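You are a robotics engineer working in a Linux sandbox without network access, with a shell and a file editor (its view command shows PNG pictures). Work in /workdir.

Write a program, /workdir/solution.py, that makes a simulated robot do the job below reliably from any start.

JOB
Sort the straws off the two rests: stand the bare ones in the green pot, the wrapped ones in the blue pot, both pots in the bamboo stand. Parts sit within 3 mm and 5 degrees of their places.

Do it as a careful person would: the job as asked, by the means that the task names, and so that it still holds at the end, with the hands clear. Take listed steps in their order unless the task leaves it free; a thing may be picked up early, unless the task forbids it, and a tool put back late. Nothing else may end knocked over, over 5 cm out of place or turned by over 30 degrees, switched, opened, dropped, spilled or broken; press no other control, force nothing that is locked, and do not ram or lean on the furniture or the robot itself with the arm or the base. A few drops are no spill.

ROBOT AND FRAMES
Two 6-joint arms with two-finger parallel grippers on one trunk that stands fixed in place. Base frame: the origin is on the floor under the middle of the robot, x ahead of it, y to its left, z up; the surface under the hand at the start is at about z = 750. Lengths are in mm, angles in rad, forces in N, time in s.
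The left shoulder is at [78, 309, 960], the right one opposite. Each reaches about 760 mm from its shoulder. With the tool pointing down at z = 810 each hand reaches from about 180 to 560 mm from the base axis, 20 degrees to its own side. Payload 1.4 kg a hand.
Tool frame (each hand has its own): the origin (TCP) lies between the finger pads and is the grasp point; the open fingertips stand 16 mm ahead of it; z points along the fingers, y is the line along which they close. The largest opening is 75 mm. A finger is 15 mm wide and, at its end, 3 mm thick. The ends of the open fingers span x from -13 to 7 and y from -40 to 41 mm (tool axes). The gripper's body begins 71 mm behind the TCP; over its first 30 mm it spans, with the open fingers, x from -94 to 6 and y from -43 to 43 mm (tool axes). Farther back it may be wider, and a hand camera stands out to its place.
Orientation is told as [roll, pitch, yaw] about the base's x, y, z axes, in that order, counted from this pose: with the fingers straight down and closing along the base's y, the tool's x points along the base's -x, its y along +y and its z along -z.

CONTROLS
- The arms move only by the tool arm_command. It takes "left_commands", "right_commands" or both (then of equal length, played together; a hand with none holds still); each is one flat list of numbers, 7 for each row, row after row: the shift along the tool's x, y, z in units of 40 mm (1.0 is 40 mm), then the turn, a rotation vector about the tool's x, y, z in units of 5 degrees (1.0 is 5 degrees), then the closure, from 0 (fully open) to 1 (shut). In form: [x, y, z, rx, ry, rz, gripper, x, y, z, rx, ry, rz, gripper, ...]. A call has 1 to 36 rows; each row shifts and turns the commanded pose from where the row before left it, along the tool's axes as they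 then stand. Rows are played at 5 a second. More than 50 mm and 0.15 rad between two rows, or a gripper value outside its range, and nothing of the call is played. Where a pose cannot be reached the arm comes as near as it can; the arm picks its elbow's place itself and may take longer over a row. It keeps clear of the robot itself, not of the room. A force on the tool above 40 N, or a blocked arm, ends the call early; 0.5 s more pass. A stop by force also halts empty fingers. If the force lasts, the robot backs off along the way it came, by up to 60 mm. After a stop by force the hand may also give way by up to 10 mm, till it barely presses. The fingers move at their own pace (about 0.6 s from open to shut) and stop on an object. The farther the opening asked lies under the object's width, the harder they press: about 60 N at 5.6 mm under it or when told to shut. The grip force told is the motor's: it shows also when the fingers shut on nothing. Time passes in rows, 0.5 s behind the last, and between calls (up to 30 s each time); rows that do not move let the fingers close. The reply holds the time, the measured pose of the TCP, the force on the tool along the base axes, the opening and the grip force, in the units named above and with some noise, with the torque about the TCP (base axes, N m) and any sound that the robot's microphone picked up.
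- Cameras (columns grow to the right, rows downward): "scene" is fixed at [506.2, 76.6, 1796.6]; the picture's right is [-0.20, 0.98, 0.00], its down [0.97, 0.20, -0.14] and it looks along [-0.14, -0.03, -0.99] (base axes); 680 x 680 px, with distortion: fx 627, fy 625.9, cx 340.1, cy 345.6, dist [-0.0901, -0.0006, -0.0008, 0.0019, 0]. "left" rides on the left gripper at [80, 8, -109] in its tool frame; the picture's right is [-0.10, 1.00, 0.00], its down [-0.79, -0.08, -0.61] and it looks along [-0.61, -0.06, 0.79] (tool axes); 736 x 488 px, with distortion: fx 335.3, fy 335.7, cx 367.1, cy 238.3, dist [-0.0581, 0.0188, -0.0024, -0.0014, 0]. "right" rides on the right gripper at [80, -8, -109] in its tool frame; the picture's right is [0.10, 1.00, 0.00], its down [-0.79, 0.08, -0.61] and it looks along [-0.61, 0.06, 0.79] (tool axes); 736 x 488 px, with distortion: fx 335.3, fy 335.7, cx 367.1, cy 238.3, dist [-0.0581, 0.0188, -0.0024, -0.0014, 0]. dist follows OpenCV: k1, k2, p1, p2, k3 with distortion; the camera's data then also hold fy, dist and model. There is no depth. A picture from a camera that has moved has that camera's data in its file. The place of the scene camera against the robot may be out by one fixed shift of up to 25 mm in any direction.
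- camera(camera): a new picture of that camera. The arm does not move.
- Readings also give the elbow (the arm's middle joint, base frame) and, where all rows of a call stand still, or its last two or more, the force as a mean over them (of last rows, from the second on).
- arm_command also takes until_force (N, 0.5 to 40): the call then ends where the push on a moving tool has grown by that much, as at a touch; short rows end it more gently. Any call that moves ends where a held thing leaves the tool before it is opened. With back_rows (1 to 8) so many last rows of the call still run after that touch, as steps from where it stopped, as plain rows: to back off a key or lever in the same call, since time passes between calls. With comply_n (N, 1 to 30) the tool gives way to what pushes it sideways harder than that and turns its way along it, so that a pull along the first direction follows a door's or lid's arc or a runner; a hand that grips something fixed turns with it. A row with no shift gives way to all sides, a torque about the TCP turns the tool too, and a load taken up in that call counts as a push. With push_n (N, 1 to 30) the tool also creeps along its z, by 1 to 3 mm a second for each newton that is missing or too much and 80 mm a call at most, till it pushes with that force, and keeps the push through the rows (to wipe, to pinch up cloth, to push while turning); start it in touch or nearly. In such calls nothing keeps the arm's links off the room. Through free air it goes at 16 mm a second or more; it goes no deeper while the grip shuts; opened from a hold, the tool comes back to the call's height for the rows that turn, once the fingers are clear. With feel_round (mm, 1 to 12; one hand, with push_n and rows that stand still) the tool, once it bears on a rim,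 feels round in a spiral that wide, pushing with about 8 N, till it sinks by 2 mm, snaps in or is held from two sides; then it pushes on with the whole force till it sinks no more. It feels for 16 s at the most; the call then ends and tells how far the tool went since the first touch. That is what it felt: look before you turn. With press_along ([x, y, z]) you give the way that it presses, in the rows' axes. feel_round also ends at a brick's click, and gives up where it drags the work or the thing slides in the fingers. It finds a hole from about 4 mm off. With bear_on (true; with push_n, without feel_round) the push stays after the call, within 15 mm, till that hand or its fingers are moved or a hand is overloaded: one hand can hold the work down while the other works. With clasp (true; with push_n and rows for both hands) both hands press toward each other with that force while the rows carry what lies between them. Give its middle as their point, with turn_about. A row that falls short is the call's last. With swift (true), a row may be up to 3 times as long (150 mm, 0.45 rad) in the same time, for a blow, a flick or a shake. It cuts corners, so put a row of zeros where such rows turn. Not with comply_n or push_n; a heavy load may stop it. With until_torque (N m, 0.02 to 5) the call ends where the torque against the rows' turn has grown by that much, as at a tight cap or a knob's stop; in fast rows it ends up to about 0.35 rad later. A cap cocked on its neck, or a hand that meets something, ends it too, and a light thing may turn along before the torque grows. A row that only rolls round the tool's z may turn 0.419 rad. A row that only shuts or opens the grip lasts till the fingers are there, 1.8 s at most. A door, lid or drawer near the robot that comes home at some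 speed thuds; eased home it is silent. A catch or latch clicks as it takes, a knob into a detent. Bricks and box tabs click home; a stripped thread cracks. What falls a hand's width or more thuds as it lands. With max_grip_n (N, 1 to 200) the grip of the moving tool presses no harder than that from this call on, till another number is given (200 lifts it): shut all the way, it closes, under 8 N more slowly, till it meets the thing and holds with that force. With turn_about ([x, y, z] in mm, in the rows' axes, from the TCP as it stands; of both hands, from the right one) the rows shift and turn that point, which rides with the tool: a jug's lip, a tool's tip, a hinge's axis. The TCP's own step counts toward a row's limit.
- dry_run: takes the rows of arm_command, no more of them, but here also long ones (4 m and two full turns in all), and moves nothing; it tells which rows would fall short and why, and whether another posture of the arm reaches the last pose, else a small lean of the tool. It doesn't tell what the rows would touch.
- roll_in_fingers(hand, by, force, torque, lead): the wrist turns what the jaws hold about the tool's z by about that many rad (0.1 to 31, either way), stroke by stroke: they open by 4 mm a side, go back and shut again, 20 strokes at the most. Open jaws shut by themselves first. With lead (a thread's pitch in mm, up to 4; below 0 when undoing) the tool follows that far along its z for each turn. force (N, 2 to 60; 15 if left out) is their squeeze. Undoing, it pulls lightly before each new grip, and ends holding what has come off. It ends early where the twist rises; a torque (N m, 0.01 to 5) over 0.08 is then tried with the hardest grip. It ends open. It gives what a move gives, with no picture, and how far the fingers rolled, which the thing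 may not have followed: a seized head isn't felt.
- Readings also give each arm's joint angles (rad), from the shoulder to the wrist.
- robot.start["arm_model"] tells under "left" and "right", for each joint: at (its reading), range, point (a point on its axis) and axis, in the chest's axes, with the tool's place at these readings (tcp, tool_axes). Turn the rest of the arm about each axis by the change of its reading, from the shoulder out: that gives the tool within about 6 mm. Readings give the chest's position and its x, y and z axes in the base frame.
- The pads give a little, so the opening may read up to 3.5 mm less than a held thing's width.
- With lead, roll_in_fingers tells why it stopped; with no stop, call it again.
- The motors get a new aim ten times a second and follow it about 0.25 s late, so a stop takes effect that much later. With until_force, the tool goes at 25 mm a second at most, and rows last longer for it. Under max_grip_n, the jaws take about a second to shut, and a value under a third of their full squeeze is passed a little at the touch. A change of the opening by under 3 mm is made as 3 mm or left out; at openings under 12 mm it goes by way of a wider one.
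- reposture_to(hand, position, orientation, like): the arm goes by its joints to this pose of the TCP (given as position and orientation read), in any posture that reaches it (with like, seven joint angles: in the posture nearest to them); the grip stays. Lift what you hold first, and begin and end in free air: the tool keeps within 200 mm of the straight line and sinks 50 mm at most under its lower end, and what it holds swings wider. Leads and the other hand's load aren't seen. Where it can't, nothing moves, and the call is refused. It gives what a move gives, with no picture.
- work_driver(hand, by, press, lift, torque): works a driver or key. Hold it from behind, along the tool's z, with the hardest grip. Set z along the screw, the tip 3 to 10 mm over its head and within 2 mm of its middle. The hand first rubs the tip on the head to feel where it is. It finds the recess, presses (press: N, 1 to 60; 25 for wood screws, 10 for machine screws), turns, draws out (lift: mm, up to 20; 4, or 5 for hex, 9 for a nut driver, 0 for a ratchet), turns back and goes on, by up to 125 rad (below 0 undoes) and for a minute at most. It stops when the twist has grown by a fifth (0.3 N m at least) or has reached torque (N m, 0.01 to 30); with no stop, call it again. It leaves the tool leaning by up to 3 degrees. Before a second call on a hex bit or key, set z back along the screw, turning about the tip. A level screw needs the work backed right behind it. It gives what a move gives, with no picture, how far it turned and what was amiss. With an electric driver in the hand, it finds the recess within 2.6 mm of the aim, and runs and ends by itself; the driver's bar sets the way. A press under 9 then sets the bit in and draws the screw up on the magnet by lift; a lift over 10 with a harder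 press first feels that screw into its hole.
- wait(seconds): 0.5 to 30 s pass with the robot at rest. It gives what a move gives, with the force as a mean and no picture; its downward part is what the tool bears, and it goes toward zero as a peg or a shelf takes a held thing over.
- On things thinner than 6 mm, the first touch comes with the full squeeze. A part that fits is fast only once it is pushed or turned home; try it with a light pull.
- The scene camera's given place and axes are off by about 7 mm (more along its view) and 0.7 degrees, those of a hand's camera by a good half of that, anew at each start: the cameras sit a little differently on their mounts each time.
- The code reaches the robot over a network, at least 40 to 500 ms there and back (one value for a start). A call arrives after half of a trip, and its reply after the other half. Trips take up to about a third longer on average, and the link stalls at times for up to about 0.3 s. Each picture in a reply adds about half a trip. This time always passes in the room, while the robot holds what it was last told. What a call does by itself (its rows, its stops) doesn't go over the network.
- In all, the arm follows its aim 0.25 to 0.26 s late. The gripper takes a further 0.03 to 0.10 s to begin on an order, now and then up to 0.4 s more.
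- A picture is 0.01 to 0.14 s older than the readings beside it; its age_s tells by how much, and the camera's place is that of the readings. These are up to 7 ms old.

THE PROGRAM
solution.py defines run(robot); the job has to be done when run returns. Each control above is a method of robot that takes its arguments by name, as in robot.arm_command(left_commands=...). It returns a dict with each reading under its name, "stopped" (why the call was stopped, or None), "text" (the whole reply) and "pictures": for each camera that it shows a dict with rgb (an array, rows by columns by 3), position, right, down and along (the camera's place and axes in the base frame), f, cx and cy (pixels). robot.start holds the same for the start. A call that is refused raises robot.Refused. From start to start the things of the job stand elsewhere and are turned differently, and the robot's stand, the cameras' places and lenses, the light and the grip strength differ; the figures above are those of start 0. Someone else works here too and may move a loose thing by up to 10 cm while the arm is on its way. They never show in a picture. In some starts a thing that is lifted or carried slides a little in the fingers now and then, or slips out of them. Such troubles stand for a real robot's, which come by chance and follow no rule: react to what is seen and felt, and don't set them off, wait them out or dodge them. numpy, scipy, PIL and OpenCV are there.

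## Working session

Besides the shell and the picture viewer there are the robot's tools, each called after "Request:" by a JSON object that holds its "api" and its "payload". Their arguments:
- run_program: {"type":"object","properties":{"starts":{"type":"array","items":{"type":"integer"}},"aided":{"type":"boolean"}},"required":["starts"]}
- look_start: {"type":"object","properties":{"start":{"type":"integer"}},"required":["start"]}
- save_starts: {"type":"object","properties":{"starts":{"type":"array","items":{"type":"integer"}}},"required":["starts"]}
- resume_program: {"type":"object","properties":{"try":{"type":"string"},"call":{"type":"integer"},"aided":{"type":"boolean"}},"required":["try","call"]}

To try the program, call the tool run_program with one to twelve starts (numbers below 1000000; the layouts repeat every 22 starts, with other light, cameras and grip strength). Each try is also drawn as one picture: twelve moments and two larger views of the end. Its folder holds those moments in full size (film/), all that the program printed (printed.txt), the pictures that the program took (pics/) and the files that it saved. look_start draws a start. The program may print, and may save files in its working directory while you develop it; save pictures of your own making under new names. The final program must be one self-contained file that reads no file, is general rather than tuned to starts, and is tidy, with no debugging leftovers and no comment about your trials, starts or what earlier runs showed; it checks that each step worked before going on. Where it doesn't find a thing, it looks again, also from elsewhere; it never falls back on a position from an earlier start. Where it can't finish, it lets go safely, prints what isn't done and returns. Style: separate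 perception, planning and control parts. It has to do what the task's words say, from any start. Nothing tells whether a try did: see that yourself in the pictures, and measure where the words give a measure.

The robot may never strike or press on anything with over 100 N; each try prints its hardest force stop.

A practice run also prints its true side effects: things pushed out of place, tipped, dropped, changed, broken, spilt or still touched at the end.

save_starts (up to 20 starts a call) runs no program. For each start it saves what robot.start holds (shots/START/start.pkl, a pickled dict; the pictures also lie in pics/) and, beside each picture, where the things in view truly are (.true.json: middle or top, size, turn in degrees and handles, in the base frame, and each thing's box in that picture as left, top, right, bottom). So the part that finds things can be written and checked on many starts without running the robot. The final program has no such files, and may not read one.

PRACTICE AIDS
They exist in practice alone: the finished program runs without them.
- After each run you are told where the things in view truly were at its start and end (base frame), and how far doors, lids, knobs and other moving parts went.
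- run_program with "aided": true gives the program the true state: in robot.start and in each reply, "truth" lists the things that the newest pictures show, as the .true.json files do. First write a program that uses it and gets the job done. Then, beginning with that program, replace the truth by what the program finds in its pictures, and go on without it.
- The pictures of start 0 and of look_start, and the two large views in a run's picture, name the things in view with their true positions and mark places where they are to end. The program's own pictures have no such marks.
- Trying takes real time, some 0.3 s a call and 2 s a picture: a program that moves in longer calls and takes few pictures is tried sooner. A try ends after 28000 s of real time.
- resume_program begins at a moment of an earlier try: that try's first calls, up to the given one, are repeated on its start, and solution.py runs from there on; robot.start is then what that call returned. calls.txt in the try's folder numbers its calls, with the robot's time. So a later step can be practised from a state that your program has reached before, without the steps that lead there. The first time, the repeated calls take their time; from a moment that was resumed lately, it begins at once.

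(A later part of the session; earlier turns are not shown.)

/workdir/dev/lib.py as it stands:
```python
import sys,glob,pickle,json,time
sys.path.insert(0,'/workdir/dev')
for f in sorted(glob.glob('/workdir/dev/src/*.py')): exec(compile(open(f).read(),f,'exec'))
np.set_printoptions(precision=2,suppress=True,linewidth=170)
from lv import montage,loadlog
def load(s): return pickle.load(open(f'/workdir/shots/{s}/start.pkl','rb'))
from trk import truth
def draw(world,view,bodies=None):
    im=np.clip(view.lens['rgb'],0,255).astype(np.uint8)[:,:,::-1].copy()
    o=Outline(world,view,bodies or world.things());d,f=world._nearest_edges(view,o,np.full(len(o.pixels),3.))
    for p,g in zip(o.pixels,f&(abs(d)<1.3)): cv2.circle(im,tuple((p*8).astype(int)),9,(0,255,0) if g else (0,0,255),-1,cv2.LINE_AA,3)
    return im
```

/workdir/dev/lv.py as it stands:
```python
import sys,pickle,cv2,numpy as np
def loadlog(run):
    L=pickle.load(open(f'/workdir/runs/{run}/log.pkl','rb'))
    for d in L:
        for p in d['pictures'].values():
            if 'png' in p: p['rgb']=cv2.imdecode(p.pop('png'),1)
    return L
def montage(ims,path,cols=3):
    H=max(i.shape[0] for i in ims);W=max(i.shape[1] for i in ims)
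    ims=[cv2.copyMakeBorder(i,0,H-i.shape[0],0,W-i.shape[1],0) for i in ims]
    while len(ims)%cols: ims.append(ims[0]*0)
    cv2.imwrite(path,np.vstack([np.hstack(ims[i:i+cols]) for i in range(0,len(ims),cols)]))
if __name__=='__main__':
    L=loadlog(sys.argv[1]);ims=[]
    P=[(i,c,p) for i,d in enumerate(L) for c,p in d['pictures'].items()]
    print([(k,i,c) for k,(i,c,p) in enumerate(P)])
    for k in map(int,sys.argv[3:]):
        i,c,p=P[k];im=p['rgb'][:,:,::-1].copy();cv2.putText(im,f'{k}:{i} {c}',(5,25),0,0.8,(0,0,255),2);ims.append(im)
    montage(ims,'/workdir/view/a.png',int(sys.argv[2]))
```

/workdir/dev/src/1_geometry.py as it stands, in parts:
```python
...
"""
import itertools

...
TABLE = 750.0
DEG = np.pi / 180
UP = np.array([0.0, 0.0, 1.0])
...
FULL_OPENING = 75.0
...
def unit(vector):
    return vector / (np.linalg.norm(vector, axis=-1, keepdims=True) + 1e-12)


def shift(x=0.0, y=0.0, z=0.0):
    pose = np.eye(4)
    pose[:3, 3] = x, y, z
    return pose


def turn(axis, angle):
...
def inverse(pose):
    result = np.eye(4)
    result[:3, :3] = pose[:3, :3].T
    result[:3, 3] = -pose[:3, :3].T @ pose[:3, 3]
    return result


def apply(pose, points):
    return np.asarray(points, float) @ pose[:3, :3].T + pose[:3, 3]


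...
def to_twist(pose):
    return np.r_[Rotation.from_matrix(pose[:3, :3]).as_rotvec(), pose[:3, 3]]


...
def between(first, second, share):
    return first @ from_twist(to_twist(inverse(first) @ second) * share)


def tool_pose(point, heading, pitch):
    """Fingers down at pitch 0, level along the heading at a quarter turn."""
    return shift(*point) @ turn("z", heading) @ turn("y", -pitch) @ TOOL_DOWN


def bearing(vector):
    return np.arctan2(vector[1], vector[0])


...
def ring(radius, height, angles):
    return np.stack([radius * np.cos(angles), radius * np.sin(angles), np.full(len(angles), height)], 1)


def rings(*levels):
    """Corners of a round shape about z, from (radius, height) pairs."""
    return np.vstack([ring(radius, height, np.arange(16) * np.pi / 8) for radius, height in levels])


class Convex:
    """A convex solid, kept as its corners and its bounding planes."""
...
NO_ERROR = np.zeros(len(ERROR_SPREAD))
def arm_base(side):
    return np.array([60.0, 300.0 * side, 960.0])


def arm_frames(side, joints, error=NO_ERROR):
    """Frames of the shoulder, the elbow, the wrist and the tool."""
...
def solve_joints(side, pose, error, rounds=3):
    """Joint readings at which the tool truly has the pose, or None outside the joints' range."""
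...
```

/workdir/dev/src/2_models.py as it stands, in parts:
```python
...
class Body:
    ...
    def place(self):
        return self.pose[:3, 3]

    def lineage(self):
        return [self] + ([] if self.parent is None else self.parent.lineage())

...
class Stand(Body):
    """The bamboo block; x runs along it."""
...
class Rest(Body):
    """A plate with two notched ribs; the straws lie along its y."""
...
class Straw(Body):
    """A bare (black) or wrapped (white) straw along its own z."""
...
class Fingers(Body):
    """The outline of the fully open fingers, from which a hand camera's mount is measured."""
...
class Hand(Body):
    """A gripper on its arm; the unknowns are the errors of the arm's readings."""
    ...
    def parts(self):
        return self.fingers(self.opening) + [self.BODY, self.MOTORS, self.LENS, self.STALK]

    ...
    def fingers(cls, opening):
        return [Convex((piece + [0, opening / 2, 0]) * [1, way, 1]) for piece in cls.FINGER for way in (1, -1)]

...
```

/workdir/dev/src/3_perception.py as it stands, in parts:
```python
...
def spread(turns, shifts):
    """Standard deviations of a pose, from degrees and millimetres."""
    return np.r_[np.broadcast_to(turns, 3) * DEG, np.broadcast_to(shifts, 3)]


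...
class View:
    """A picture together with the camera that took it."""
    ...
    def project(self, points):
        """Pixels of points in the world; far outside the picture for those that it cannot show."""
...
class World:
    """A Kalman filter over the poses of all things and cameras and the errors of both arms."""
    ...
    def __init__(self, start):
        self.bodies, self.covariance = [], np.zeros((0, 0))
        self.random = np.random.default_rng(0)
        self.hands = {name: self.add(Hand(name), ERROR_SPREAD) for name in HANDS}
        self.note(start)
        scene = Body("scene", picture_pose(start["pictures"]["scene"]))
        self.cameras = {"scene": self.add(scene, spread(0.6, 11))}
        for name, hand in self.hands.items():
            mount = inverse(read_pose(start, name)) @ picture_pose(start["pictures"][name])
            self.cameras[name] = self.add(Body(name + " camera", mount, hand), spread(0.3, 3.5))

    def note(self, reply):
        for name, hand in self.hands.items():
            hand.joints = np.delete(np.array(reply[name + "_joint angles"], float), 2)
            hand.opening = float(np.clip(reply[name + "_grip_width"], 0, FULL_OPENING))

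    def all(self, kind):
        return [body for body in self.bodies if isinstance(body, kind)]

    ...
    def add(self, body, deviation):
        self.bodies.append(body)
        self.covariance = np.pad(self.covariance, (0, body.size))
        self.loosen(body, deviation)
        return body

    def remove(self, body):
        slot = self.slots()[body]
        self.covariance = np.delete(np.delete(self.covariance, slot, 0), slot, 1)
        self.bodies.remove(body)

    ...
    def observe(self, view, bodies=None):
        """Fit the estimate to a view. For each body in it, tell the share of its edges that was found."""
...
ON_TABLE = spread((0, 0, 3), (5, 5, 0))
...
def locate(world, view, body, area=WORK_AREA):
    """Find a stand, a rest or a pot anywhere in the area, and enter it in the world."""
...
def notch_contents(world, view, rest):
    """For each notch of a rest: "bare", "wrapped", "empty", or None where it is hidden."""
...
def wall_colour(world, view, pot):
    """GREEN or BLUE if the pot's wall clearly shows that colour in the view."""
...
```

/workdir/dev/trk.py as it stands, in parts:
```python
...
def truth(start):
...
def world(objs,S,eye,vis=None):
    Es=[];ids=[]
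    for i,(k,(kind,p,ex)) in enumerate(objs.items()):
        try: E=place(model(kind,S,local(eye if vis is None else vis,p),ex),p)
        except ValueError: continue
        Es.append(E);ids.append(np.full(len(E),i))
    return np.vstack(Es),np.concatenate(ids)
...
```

```bash
cd /workdir/dev/src; sed -i 's/self.add(scene, spread(0.6, 11))/self.add(scene, spread(0.7, 14))/' 3_perception.py
cat > 4_planning.py <<'E'
# ============================================================================
# Planning: clearance, routes, viewpoints, grasps and releases
# ============================================================================

STRAW_OPENING = 27.0
POT_STANDOFF = 58.0  # how far behind its grasp the open hand comes down beside a pot
POT_LIFT = Stand.HEIGHT + 13


def cloud(solid, spacing):
    """Points spread over a convex solid."""
    first, second = np.triu_indices(len(solid.corners), 1)
    shares = np.linspace(0, 1, 25)[:, None, None]
    points = (solid.corners[first] * shares + solid.corners[second] * (1 - shares)).reshape(-1, 3)
    points = np.vstack([solid.corners, points[solid.distance(points) > -1]])
    kept = np.unique((points / spacing).round(), axis=0, return_index=True)[1]
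    return np.vstack([solid.corners, points[kept]])


@functools.lru_cache(maxsize=None)
def hand_cloud(opening):
    return np.vstack([cloud(part, 6) for part in Hand.fingers(opening)]
                     + [cloud(part, 16) for part in (Hand.BODY, Hand.MOTORS, Hand.LENS, Hand.STALK)])


@functools.lru_cache(maxsize=None)
def link_cloud(solid):
    return cloud(solid, 45)


class Sheaf(Body):
    """The room that straws standing in a pot may take up above its rim."""

    def __init__(self, pot):
        super().__init__("sheaf", pot.pose)
        self.top = pot.FLOOR + max(2 * straw.half for straw in pot.straws)
        radius = pot.RIM_RADIUS + 0.36 * (self.top - pot.HEIGHT)
        self.parts = (Convex(rings((pot.RIM_RADIUS, pot.HEIGHT), (radius, self.top - 12), (radius - 8, self.top))),)


class Room:
    """What one arm has to keep clear of, with whatever it holds."""

    def __init__(self, world, hand, opening, load=None, ignore=()):
        self.hand = hand
        things = [thing for thing in world.things() if hand not in thing.lineage()]
        sheaves = [Sheaf(pot) for pot in things if isinstance(pot, Pot) and pot.straws and pot not in ignore]
        self.solids = []
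        for thing in [thing for thing in things if thing not in ignore] + sheaves:
            self.solids += [self._entry(thing.pose, part) for part in thing.parts]
        self.other = next(other for other in world.hands.values() if other is not hand)
        self.other_arm = arm_points(self.other, self.other.joints)
        self.points = hand_cloud(round(opening))
        self.load = np.zeros((0, 3)) if load is None else load

    @staticmethod
    def _entry(pose, part):
        corners = apply(pose, part.corners)
        return inverse(pose), part, corners.min(0) - 60, corners.max(0) + 60

    def gap_of(self, points):
        """The least distance of the points from the table and the things, up to 60 mm."""
        gap = min(60.0, points[:, 2].min() - TABLE)
        points = points[points[:, 2] < TABLE + 300]
        for back, part, low, high in self.solids:
            near = points[((points > low) & (points < high)).all(1)]
            if len(near):
                gap = min(gap, part.distance(apply(back, near)).min())
        return gap

    def gap(self, joints):
        tool = arm_frames(self.hand.side, joints, self.hand.state)[3]
        links = [apply(pose, link_cloud(solid)) for pose, solid in self.hand.links(joints)[1:]]
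        apart = np.linalg.norm(arm_points(self.hand, joints)[:, None] - self.other_arm, axis=-1).min() - 190
        return min(apart, self.gap_of(np.vstack([apply(tool, self.points), apply(tool, self.load)] + links)))

    def joints(self, pose):
        return solve_joints(self.hand.side, pose, self.hand.state)

    def admits(self, poses, margin):
        """Whether the arm reaches all the poses and keeps the margin at each."""
        postures = []
        for pose in poses:
            postures.append(self.joints(pose))
            if postures[-1] is None:
                return False
        return all(self.gap(joints) >= margin for joints in postures)

    def route(self, goal, margin=22.0):
        """Postures that lead from the present one to the goal, or None."""
        start = self.hand.joints
        margin = min(margin, self.gap(start) - 2, self.gap(goal) - 2)
        for vias in self._detours(start, goal):
            stops = [start] + vias + [goal]
            if all(joints is not None for joints in vias) and all(
                    self.gap(joints) >= margin for first, second in zip(stops, stops[1:])
                    for joints in np.linspace(first, second, 2 + int(abs(second - first).max() / 0.05))[1:]):
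                return stops[1:]
        return None

    def _detours(self, start, goal):
        ends = [arm_frames(self.hand.side, joints, self.hand.state)[3] for joints in (start, goal)]
        yield []
        for rise, back in itertools.product((50, 110, 190, 280), (0, 50, 120)):
            raised = [self.joints(shift(*(rise * UP - back * outward(self.hand, pose[:3, 3]))) @ pose) for pose in ends]
            yield from ([raised[0]], [raised[1]], raised)
        random = np.random.default_rng(0)
        for _ in range(150):
            offset = random.normal([-40, 0, 100], 90)
            yield [self.joints(shift(*offset) @ between(*ends, random.uniform()))]


def arm_points(hand, joints):
    """A few points along the forearm and the hand, to keep the two arms apart."""
    _, elbow, wrist, tool = arm_frames(hand.side, joints, hand.state)
    return np.vstack([np.linspace(elbow[:3, 3], wrist[:3, 3], 3), apply(tool, [[-44, 0, -150], [-30, 0, -60], [0, 0, 0]])])


def outward(hand, point):
    """The level direction from the arm's base to a point."""
    return unit((point - arm_base(hand.side)) * [1, 1, 0])


def load_cloud(thing, pose_in_tool):
    if isinstance(thing, Straw):
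        return apply(pose_in_tool, np.linspace(-thing.half - 4, thing.half + 4, 20)[:, None] * UP)
    return apply(pose_in_tool, rings(*[(Pot.radius(z), z) for z in np.linspace(0, Pot.HEIGHT, 8)]))


def viewpoints(room, camera, target, pitches, distances, margin=35.0):
    """Postures in which the hand's camera shows the target above the fingertips, the preferred first."""
    heading = bearing(outward(room.hand, target))
    for swing, distance, pitch in itertools.product((0, 20, -20, 40, -40), distances, pitches):
        pose = tool_pose(target, heading + swing * DEG, pitch * DEG)
        pose = pose @ shift(*-(camera.state[:3, 3] + distance * np.array([-np.sin(21 * DEG), 0, np.cos(21 * DEG)])))
        if room.admits([pose], margin):
            yield room.joints(pose)


def straw_grasps(world, hand, straw):
    """Grasps near the end of a lying straw that will be its top, the preferred first."""
    room = Room(world, hand, STRAW_OPENING, ignore=[straw])
    options = []
    for way, along, lean in itertools.product((1, -1), (72, 58, 45, 35, 25, 12), range(-10, 45, 5)):
        options.append((abs(lean + 10) * 0.9 + (72 - along) * 0.8, way, along, lean * DEG))
    for _, way, along, lean in sorted(options):
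        axis = way * straw.axis
        point = straw.place + (along + straw.half - 100) * axis
        for depth, margin in ((5.0, 3.0), (8.0, 3.0), (11.0, 1.5), (13.0, 0.0)):
            pose = tool_pose(point, bearing(axis), lean + np.arcsin(axis[2])) @ shift(1, 0, -depth)
            if room.joints(pose) is None:
                break
            if room.admits([pose], margin) and room.admits([hover_pose(pose, 30), hover_pose(pose, 60)], margin):
                yield pose
                break


def hover_pose(grasp, height):
    return shift(z=height) @ grasp


def straw_releases(world, hand, straw, held, pot):
    """Pairs of poses (above the pot, and at the release) for a straw with that pose in the tool."""
    room = Room(world, hand, STRAW_OPENING)
    loaded = Room(world, hand, STRAW_OPENING, load_cloud(straw, held))
    down = held[:3, 2] * np.sign(held[0, 2])
    tip = held[:3, 3] + straw.half * down
    top = Sheaf(pot).top if pot.straws else pot.HEIGHT + 15
    heading = bearing(outward(hand, pot.place))
    options = [(abs(tilt - 6) + 0.3 * abs(swing) + 0.8 * extra, tilt * DEG, swing * DEG, extra)
               for tilt in range(0, 25, 6) for swing in range(-48, 49, 12) for extra in (0, 8, 16, 24)]
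    for _, tilt, swing, extra in sorted(options):
        pose = tool_pose(pot.place, heading + swing, np.pi / 2 + np.arctan2(-down[2], down[0]) - tilt)
        axis, reach = -pose[:3, :3] @ down, pose[:3, :3] @ tip
        height = max(top + 14 + extra + reach[2], pot.FLOOR + 8)
        if height > pot.HEIGHT - 35:
            continue
        middle = pot.place + (height + pot.HEIGHT) / 2 * UP
        release, above = (shift(*(middle + axis * (z - (height + pot.HEIGHT) / 2) / axis[2] - reach - pot.place)) @ pose
                          for z in (height, pot.HEIGHT + 12))
        clear = shift(z=max(top + 12 - pot.HEIGHT - 12, 10)) @ above
        if room.admits([release], 5) and room.admits([above], 12) and loaded.admits([clear], 4):
            yield clear, above, release


def plan_straw(world, hand, straw, pot):
    """A grasp from which the straw can be stood in the pot, or None."""
    for grasp in itertools.islice(straw_grasps(world, hand, straw), 12):
        if next(straw_releases(world, hand, straw, inverse(grasp) @ straw.pose, pot), None) is not None:
            return grasp
    return None


def pot_hold(place, heading, pitch, height):
    """The tool's pose for a side grasp of a pot whose foot is at the place."""
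    return tool_pose(place + height * UP - 7 * ring(1.0, 0.0, [heading])[0], heading, pitch)


def backed_off(hold, distance=POT_STANDOFF):
    return shift(*(-distance * unit(hold[:3, 2] * [1, 1, 0]))) @ hold


def pot_holds(world, hand, pot, place, pitch, height):
    """Side grasps of the pot at a place, with a free way in and out, the freest first."""
    room = Room(world, hand, FULL_OPENING, ignore=[pot])
    heading = bearing(outward(hand, place))
    options = []
    for swing in range(-64, 65, 8):
        hold = pot_hold(place, heading + swing * DEG, pitch, height)
        poses = [hold, hover_pose(hold, POT_LIFT), backed_off(hold, POT_STANDOFF / 2), backed_off(hold),
                 hover_pose(backed_off(hold), 40), hover_pose(backed_off(hold, POT_STANDOFF + 20), 90)]
        if room.admits(poses, 4):
            gap = min(room.gap(room.joints(pose)) for pose in poses)
            options.append((0.08 * abs(swing) - min(gap, 16), swing, hold))
    return [(cost, hold) for cost, _, hold in sorted(options, key=lambda option: option[:2])]


E
sed -i 's/^import itertools/import functools\nimport itertools/' 1_geometry.py
cd /workdir/dev; cat >> lib.py <<'E'
STANDS={0:(445,20),4:(395,-80),5:(495,-30),6:(495,-130),9:(445,-30),10:(495,-80),11:(495,-30),13:(495,-30),16:(445,20),17:(445,-130),21:(445,-30)}
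RESTS={7:[(412,225,-90)],10:[(562,-325,-95)],11:[(565,-270,-95)],12:[(410,190,-90)],18:[(490,190,-90)],19:[(385,180,-90)],20:[(480,150,-90)]}
def trueworld(s):
    d=load(s);w=World(d);tr=truth(s%22)
    for h in w.hands.values(): h.joints=solve_joints(h.side,tool_pose([200,h.side*540,1000],h.side*60*DEG,10*DEG),NO_ERROR)
    if 'stand' not in tr: tr['stand']=('stand',np.r_[STANDS[s%22],-np.pi/2],None)
    for x,y,a in RESTS.get(s%22,[]): tr['restL' if y>0 else 'restR']=('rest',np.array([x,y,a*DEG]),None)
    for k,(kind,p,ex) in tr.items():
        T=shift(p[0],p[1],TABLE)@turn('z',p[2])
        b=w.add({'stand':Stand,'rest':Rest}.get(kind,Pot)(k,T),ON_TABLE)
        if kind=='rest':
            for u,c in zip(Rest.NOTCHES,'bwbbwb' if k=='restL' else 'wbwbbw'): w.add(Straw(c=='w',shift(u,0,Rest.STRAW_HEIGHT)@turn('x',np.pi/2),b),ON_TABLE)
        if kind in('green','blue'): b.colour=GREEN if kind=='green' else BLUE
    return w
E
cat > t2.py <<'E'
from lib import *
for s in map(int,sys.argv[1:]):
    t0=time.time();w=trueworld(s);P={p.name:p for p in w.all(Pot)};out=[]
    P['green'].straws=[Straw(False,None)]
    for wr in(False,True):
        pot=P['blue' if wr else 'green'];pot.straws=[Straw(wr,None)]
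        for st in w.all(Straw):
            if st.wrapped!=wr: continue
            h=w.hands['left' if st.parent.name=='restL' else 'right']
            g=plan_straw(w,h,st,pot)
            if g is None:
                g=next(straw_grasps(w,h,st),None);out.append(h.name[0]+('--' if g is not None else 'XX'));continue
            held=inverse(g)@st.pose;c,a,r=next(straw_releases(w,h,st,held,pot));S=r@held
            out.append('%s%d/%d/%d'%(h.name[0],round(np.arcsin(abs(held[2,2]))/DEG*-np.sign(held[2,2]*held[0,2])),round(np.arccos(abs(S[2,2]))/DEG),S[2,3]-st.half*abs(S[2,2])-756))
    pp=[]
    for p in P.values():
        pp.append(p.name[0]+':'+','.join(h.name[0]+'%.0f'%min([c for c,_ in pot_holds(w,h,p,p.place,70*DEG,86)]+[99]) for h in w.hands.values()))
    print(s,' '.join(out),pp,'%.0fs'%(time.time()-t0))
E
python t2.py $(seq 0 21)
```

```text
/workdir/dev/t2.py:14: RuntimeWarning: invalid value encountered in arccos
  out.append('%s%d/%d/%d'%(h.name[0],round(np.arcsin(abs(held[2,2]))/DEG*-np.sign(held[2,2]*held[0,2])),round(np.arccos(abs(S[2,2]))/DEG),S[2,3]-st.half*abs(S[2,2])-756))
Traceback (most recent call last):
  File "/workdir/dev/t2.py", line 14, in <module>
    out.append('%s%d/%d/%d'%(h.name[0],round(np.arcsin(abs(held[2,2]))/DEG*-np.sign(held[2,2]*held[0,2])),round(np.arccos(abs(S[2,2]))/DEG),S[2,3]-st.half*abs(S[2,2])-756))
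                                                                                                          ~~~~~^^^^^^^^^^^^^^^^^^^^^^^^^^^^
ValueError: cannot convert float NaN to integer
```

```bash
cd /workdir/dev; sed -i 's/np.arccos(abs(S\[2,2\]))/np.arccos(min(1,abs(S[2,2])))/' t2.py; timeout 550 python t2.py $(seq 0 21)
```

```text
0 r0/6/69 r-5/0/69 r-5/0/69 l-10/6/75 l-10/6/75 l-10/6/75 l-10/6/75 r10/6/52 r5/0/51 r5/0/51 l-5/0/42 l0/6/43 ['g:l99,r-2', 'b:l-12,r99'] 1s
1 l0/0/70 l0/0/70 l0/0/70 l0/0/70 r0/6/69 r5/6/70 r10/6/79 l-5/0/42 l0/6/42 r10/0/59 r10/0/59 r10/0/97 ['g:l99,r-14', 'b:l-12,r99'] 4s
2 r5/6/70 r0/6/69 r0/6/69 l-10/6/75 l-10/6/75 l-10/6/75 l-10/6/75 r15/6/60 r10/6/52 r10/6/52 l-5/0/42 l-5/0/42 ['g:l99,r-6', 'b:l-12,r99'] 2s
3 r-10/6/75 r-5/0/69 r-5/0/69 l0/6/69 l0/6/69 l5/6/70 l10/6/79 r0/0/43 r0/0/43 r5/0/51 l10/0/59 l5/0/88 ['g:l-11,r-8', 'b:l-11,r-2'] 2s
4 r-10/6/75 r-5/0/69 r-5/0/69 l-10/0/76 l-10/0/76 l-10/0/76 l-5/0/69 r0/6/43 r0/6/43 r5/6/43 l0/6/43 l5/6/43 ['g:l99,r-14', 'b:l-12,r99'] 1s
5 l15/0/88 l15/0/88 l15/0/88 l15/0/97 r5/6/70 r5/6/70 r5/6/70 l-- l-- r-- r-- r-- ['g:l99,r-6', 'b:l-6,r99'] 13s
6 l-- l-- l-- l-- r5/6/70 r15/0/88 r15/0/107 l-- l-- r5/0/98 r10/0/97 r-- ['g:l99,r-15', 'b:l99,r99'] 10s
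7 r0/6/69 r0/6/69 r0/6/69 l-10/6/75 l-10/6/75 l-10/6/75 l15/6/99 r10/12/47 r10/12/47 r10/12/47 l-5/0/42 l5/6/103 ['g:l99,r99', 'b:l99,r99'] 3s
8 l5/6/70 l5/6/70 l5/6/70 l5/6/70 r5/6/70 r0/6/69 r0/6/69 l10/12/47 l15/12/55 r5/0/88 r10/0/59 r10/0/59 ['g:l99,r-15', 'b:l99,r99'] 3s
9 l0/6/69 l0/6/69 l0/6/69 l0/6/69 r5/6/70 r0/6/69 r-5/0/69 l5/6/43 l10/6/52 r5/0/88 r5/0/66 r5/0/66 ['g:l99,r-12', 'b:l-16,r99'] 3s
10 l15/0/88 l15/0/88 l15/0/97 l-- r15/0/107 r15/0/107 r15/0/107 l-- l-- r-- r-- r-- ['g:l99,r99', 'b:l-11,r99'] 21s
11 l-- l-- l-- l-- r-- r15/0/107 r15/0/107 l10/0/97 l10/0/97 r-- r-- r-- ['g:l99,r99', 'b:l99,r99'] 23s
12 r0/6/69 r0/6/69 r0/6/69 l-10/0/84 l-10/0/84 l-10/0/84 l-5/0/69 r5/6/43 r5/6/43 r10/12/47 l-5/0/42 l0/6/43 ['g:l99,r-10', 'b:l99,r99'] 2s
13 l-- l-- l-- l-- r15/0/97 r15/0/88 r15/0/88 l10/0/97 l10/0/106 r-- r-- r-- ['g:l99,r-14', 'b:l-9,r99'] 17s
14 r0/6/69 r0/6/69 r-5/0/69 l0/0/70 l0/0/69 l0/0/69 l0/0/69 r10/6/52 r10/6/52 r5/6/43 l10/12/47 l10/12/47 ['g:l99,r-16', 'b:l-5,r99'] 1s
15 r-5/0/69 r-5/0/69 r-5/0/69 l5/6/70 l5/6/70 l5/6/70 l5/6/70 r10/0/59 r10/0/59 r10/0/59 l10/6/52 l15/12/55 ['g:l99,r-12', 'b:l-11,r99'] 2s
16 l0/6/69 l0/6/69 l0/6/69 l0/6/69 r0/6/69 r-5/0/69 r-5/0/69 l5/6/43 l10/12/47 r10/6/52 r5/6/43 r5/6/43 ['g:l99,r-2', 'b:l99,r99'] 1s
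17 r-5/0/69 r5/6/70 r10/6/79 l15/0/88 l15/0/97 l15/0/107 l-- r10/12/47 r10/12/47 r-- l-- l-- ['g:l99,r99', 'b:l99,r99'] 12s
18 r0/6/69 r0/6/69 r0/6/69 l-- l-- l-- l-- r10/12/47 r10/12/47 r10/12/47 l15/12/55 l10/0/97 ['g:l99,r-4', 'b:l-5,r-5'] 4s
19 r-10/6/75 r-10/6/75 r-10/6/75 l-10/6/75 l-10/6/75 l-10/6/75 l-10/6/75 r-10/6/50 r-10/6/50 r-5/0/42 l-10/6/50 l-5/0/42 ['g:l99,r-10', 'b:l-5,r99'] 1s
20 r0/6/69 r5/6/70 r5/6/70 l-- l-- l-- l-- r10/12/47 r10/12/47 r15/12/55 l15/6/60 l10/0/97 ['g:l99,r-12', 'b:l-6,r99'] 5s
21 l-5/0/69 l-5/0/69 l-5/0/69 l0/0/70 r5/6/70 r5/6/70 r10/6/79 l5/0/51 l10/6/52 r5/0/88 r5/0/88 r10/0/97 ['g:l99,r-11', 'b:l-11,r99'] 6s
```

```bash
cd /workdir/dev; cat > t3.py <<'E'
from lib import *
ims=[]
for run,s in(('005_start8',8),('005_start14',14),('005_start0',0)):
    L=loadlog(run);w=World(L[0]);tr=truth(s)
    for h in HANDS:
        P=[d['pictures'][h] for d in L if d['tag']=='c' and h in d['pictures']][::5]
        f=w.add(Fingers('f',np.eye(4),w.hands[h]),np.zeros(6));w.hands[h].opening=75
        c0=w.cameras[h].state
        print(h,w.observe(View(dict(P[0],rgb=np.mean([p['rgb'] for p in P],0)),w.cameras[h]),[f]).values(),to_twist(inverse(c0)@w.cameras[h].state)*[57,57,57,1,1,1]);w.remove(f)
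    v=View(L[0]['pictures']['scene'],w.cameras['scene'])
    for b in (Stand('stand',None),Rest('r1',None),Rest('r2',None),Pot('p1',None),Pot('p2',None)): locate(w,v,b)
    for r in w.all(Rest):
        for u,c in zip(Rest.NOTCHES,notch_contents(w,v,r)):
            if c in('bare','wrapped'): w.add(Straw(c=='wrapped',shift(u,0,Rest.STRAW_HEIGHT)@turn('x',np.pi/2),r),spread((0,.4,0),(.7,.2,6)))
    w.observe(v)
    for i,d in enumerate(L):
        if 'left_position' in d: w.note(d)
        for h,p in d['pictures'].items():
            if d['tag'] not in('c','look') or h=='scene': continue
            t0=time.time();v=View(p,w.cameras[h]);T0=w.hands[h].pose;sh=w.observe(v)
            for pot in w.all(Pot):
                if pot.colour is None: pot.colour=wall_colour(w,v,pot)
            if h=='left' and d['tag']=='c' and (i<35 or i%3==0): print(i,h,to_twist(inverse(T0)@w.hands[h].pose)*[57,57,57,1,1,1],np.array(list(sh.values())).round(1),'%.1f'%(time.time()-t0))
            if d['tag']=='look' and s==8:
                im=draw(w,v);H=w.hands['right']
                for part in H.parts[::2]+[H.LENS,H.MOTORS]: cv2.polylines(im,[cv2.convexHull(v.project(apply(H.pose,part.corners)).astype(np.int32))],True,(0,255,255))
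                cv2.circle(im,tuple(v.project(w.cameras['right'].place).astype(int)),2,(0,0,255),-1)
                ims.append(cv2.resize(im[80:400,220:540],None,fx=2.5,fy=2.5,interpolation=cv2.INTER_CUBIC))
    for b in w.things():
        if not isinstance(b,Straw): print(b.name,getattr(b,'colour',''),b.place[:2],min(((np.linalg.norm(x[1][:2]-b.place[:2]),k,b.place[:2]-x[1][:2]) for k,x in tr.items()),key=lambda a:a[0])[1:])
    for h in HANDS: print((w.hands[h].state/ERROR_SPREAD).round(1))
montage([ims[0],ims[2]],'/workdir/view/a.png',2)
E
python t3.py
```

```text
left dict_values([np.float64(1.0)]) [-0.04  0.07 -0.02 -2.54 -1.3  -4.49]
right dict_values([np.float64(1.0)]) [ 0.01  0.01  0.21 -4.31 -0.02 -2.48]
14 left [-0.89 -3.4   0.2   5.07  4.4  -1.28] [1.  1.  1.  0.9 0.6 1.  1. ] 0.3
17 left [-0.14  0.04 -0.01  0.17 -2.09  2.86] [1.  1.  0.9 0.8 0.6 0.9 0.7 1.  1. ] 0.2
20 left [-0.09  0.04  0.01  1.56 -0.83 -0.33] [1. 1. 1. 1.] 0.1
23 left [-0.13  0.05 -0.24  0.96  0.58  0.93] [1. 1.] 0.2
26 left [ 0.23 -0.05  0.33  0.11 -0.69 -0.64] [1.  0.7 1.  0.9 0.8] 0.4
29 left [ 0.1  -0.07 -0.36 -0.34  1.16  0.01] [1. 1. 1. 1. 1. 1.] 0.3
32 left [ 0.03  0.02  0.04 -0.04 -0.29  0.17] [1.  0.8 1.  1.  1.  1. ] 0.2
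stand  [440.17  23.49] ('stand', array([-4.83,  3.49]))
r1  [ 477.26 -266.29] ('restR', array([-4.74,  3.71]))
r2  [481.64 301.48] ('restL', array([-5.36,  4.48]))
p1 2 [660.2  -47.21] ('green', array([-4.8 ,  3.79]))
p2 3 [620.79 121.42] ('blue', array([-4.21,  3.42]))
[ 0.2  0.1  0.  -1.7  0.3  0.  -1.6  0.8 -0.   0.5 -0.9  0.4 -0.2  0.7  0.1 -0.1  0.5 -2.6  1.7 -2.3  0.5 -0.1  0.1]
[ 0.7  0.4 -0.1  1.6  0.7 -0.3  0.9  0.7 -0.4 -0.4 -1.4  0.6  1.   1.9 -0.5  0.3  0.7  0.8  1.7  0.6  0.7  0.4  0.9]
left dict_values([np.float64(0.9625)]) [-0.07 -0.09  0.05  3.21  2.14 -2.58]
right dict_values([np.float64(0.9875)]) [ 0.05  0.11 -0.15  0.46  1.32  2.97]
14 left [ 0.01 -0.31  1.24 -6.49 13.83  0.14] [1.  1.  1.  1.  1.  1.  1.  0.8 0.9 0.8] 0.4
17 left [-0.27  0.12  0.26 -0.97  1.26  0.25] [1.  0.9 1.  1.  1.  1.  1.  1.  1.  0.8 0.9 0.6 0.9 0.9 0.6] 0.3
20 left [-0.08  0.07 -0.04  0.36  0.49  0.35] [1.  1.  1.  0.9 1.  1.  1. ] 0.3
23 left [-0.03  0.32 -0.33  1.97  1.01  0.84] [1. 1. 1.] 0.2
26 left [ 0.08  0.05  0.29 -0.18 -1.09  0.08] [1.  1.  1.  1.  1.  0.8 0.5] 0.2
29 left [ 0.05 -0.13 -0.06 -0.2   1.02 -0.72] [1. 1. 1. 1. 1. 1. 1. 1. 1.] 0.2
32 left [-0.01  0.05 -0.07 -0.17  0.   -0.27] [1. 1. 1. 1. 1. 1. 1. 1. 1.] 0.2
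stand  [457.3   33.19] ('stand', array([12.3 , 13.19]))
r1  [478.68 310.63] ('restL', array([ 8.68, 13.63]))
r2  [ 483.21 -282.09] ('restR', array([16.21, 13.91]))
p1 3 [633.2  67.8] ('blue', array([12.2, 15.8]))
p2 2 [656.93 -83.9 ] ('green', array([13.93, 16.1 ]))
[-1.1  0.1 -0.  -0.   0.1 -0.8  0.7  1.6 -0.4  0.5 -1.   0.5  0.3  1.2  0.5  0.4 -0.3 -1.7  2.2 -0.3 -1.2 -0.4  1. ]
[ 1.4  0.4  0.1  2.2 -0.1 -0.6  3.1  1.8 -0.3 -0.  -1.1  0.4  0.3  1.6 -0.9  0.3  0.6  0.9  1.5  0.7 -0.2 -0.4  0. ]
left dict_values([np.float64(0.975)]) [-0.37 -0.05  0.02  2.71 -1.11 -2.6 ]
right dict_values([np.float64(1.0)]) [-0.26  0.19  0.23  2.46 -4.31 -3.91]
14 left [ -0.79   0.41   1.68 -22.4    7.35  -0.13] [1.  0.9 1.  0.9 1.  0.9 1.  1.  1.  0.8 0.9 0.7] 0.3
17 left [-0.43  0.    0.17 -1.39  3.3  -2.27] [1.  1.  1.  1.  1.  1.  1.  1.  1.  0.8 0.9 0.6 0.9 0.9 0.6] 0.2
20 left [-0.05  0.26 -0.1   1.77 -0.01  1.04] [1. 1. 1. 1. 1. 1. 1. 1.] 0.2
23 left [ 0.12  0.17 -0.18  1.16  1.33  0.75] [1. 1. 1. 1.] 0.2
26 left [-0.06 -0.08  0.24 -0.31 -1.73 -0.28] [1.  1.  1.  1.  1.  1.  1.  0.8 0.6] 0.2
29 left [ 0.08  0.08 -0.23 -0.72  1.47  0.44] [1.  1.  1.  1.  1.  0.6 1.  1.  1.  1. ] 0.2
32 left [0.02 0.13 0.03 0.81 0.04 0.38] [1. 1. 1. 1.] 0.2
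stand  [470.3   24.03] ('green', array([-107.7 ,   90.03]))
r1  [445.31 262.43] ('restL', array([24.31,  4.43]))
r2  [ 490.05 -263.97] ('restR', array([27.05,  4.03]))
p1 3 [658.23  75.36] ('blue', array([25.23,  5.36]))
p2 2 [603.66 -61.16] ('green', array([25.66,  4.84]))
[ 0.   0.1  0.   0.4  0.8 -0.7  2.2  0.1 -0.7  0.5 -1.2  0.4  0.1  1.2  0.   0.5  1.1 -1.7  2.6 -1.6  0.1  1.1  1.2]
[ 0.3 -0.  -0.1 -0.6 -0.8 -0.1  1.8  0.1 -0.2 -0.7 -0.5  0.3  0.4  1.   0.   0.3  0.5 -0.   0.2  0.6 -0.4  0.3  0.6]
```

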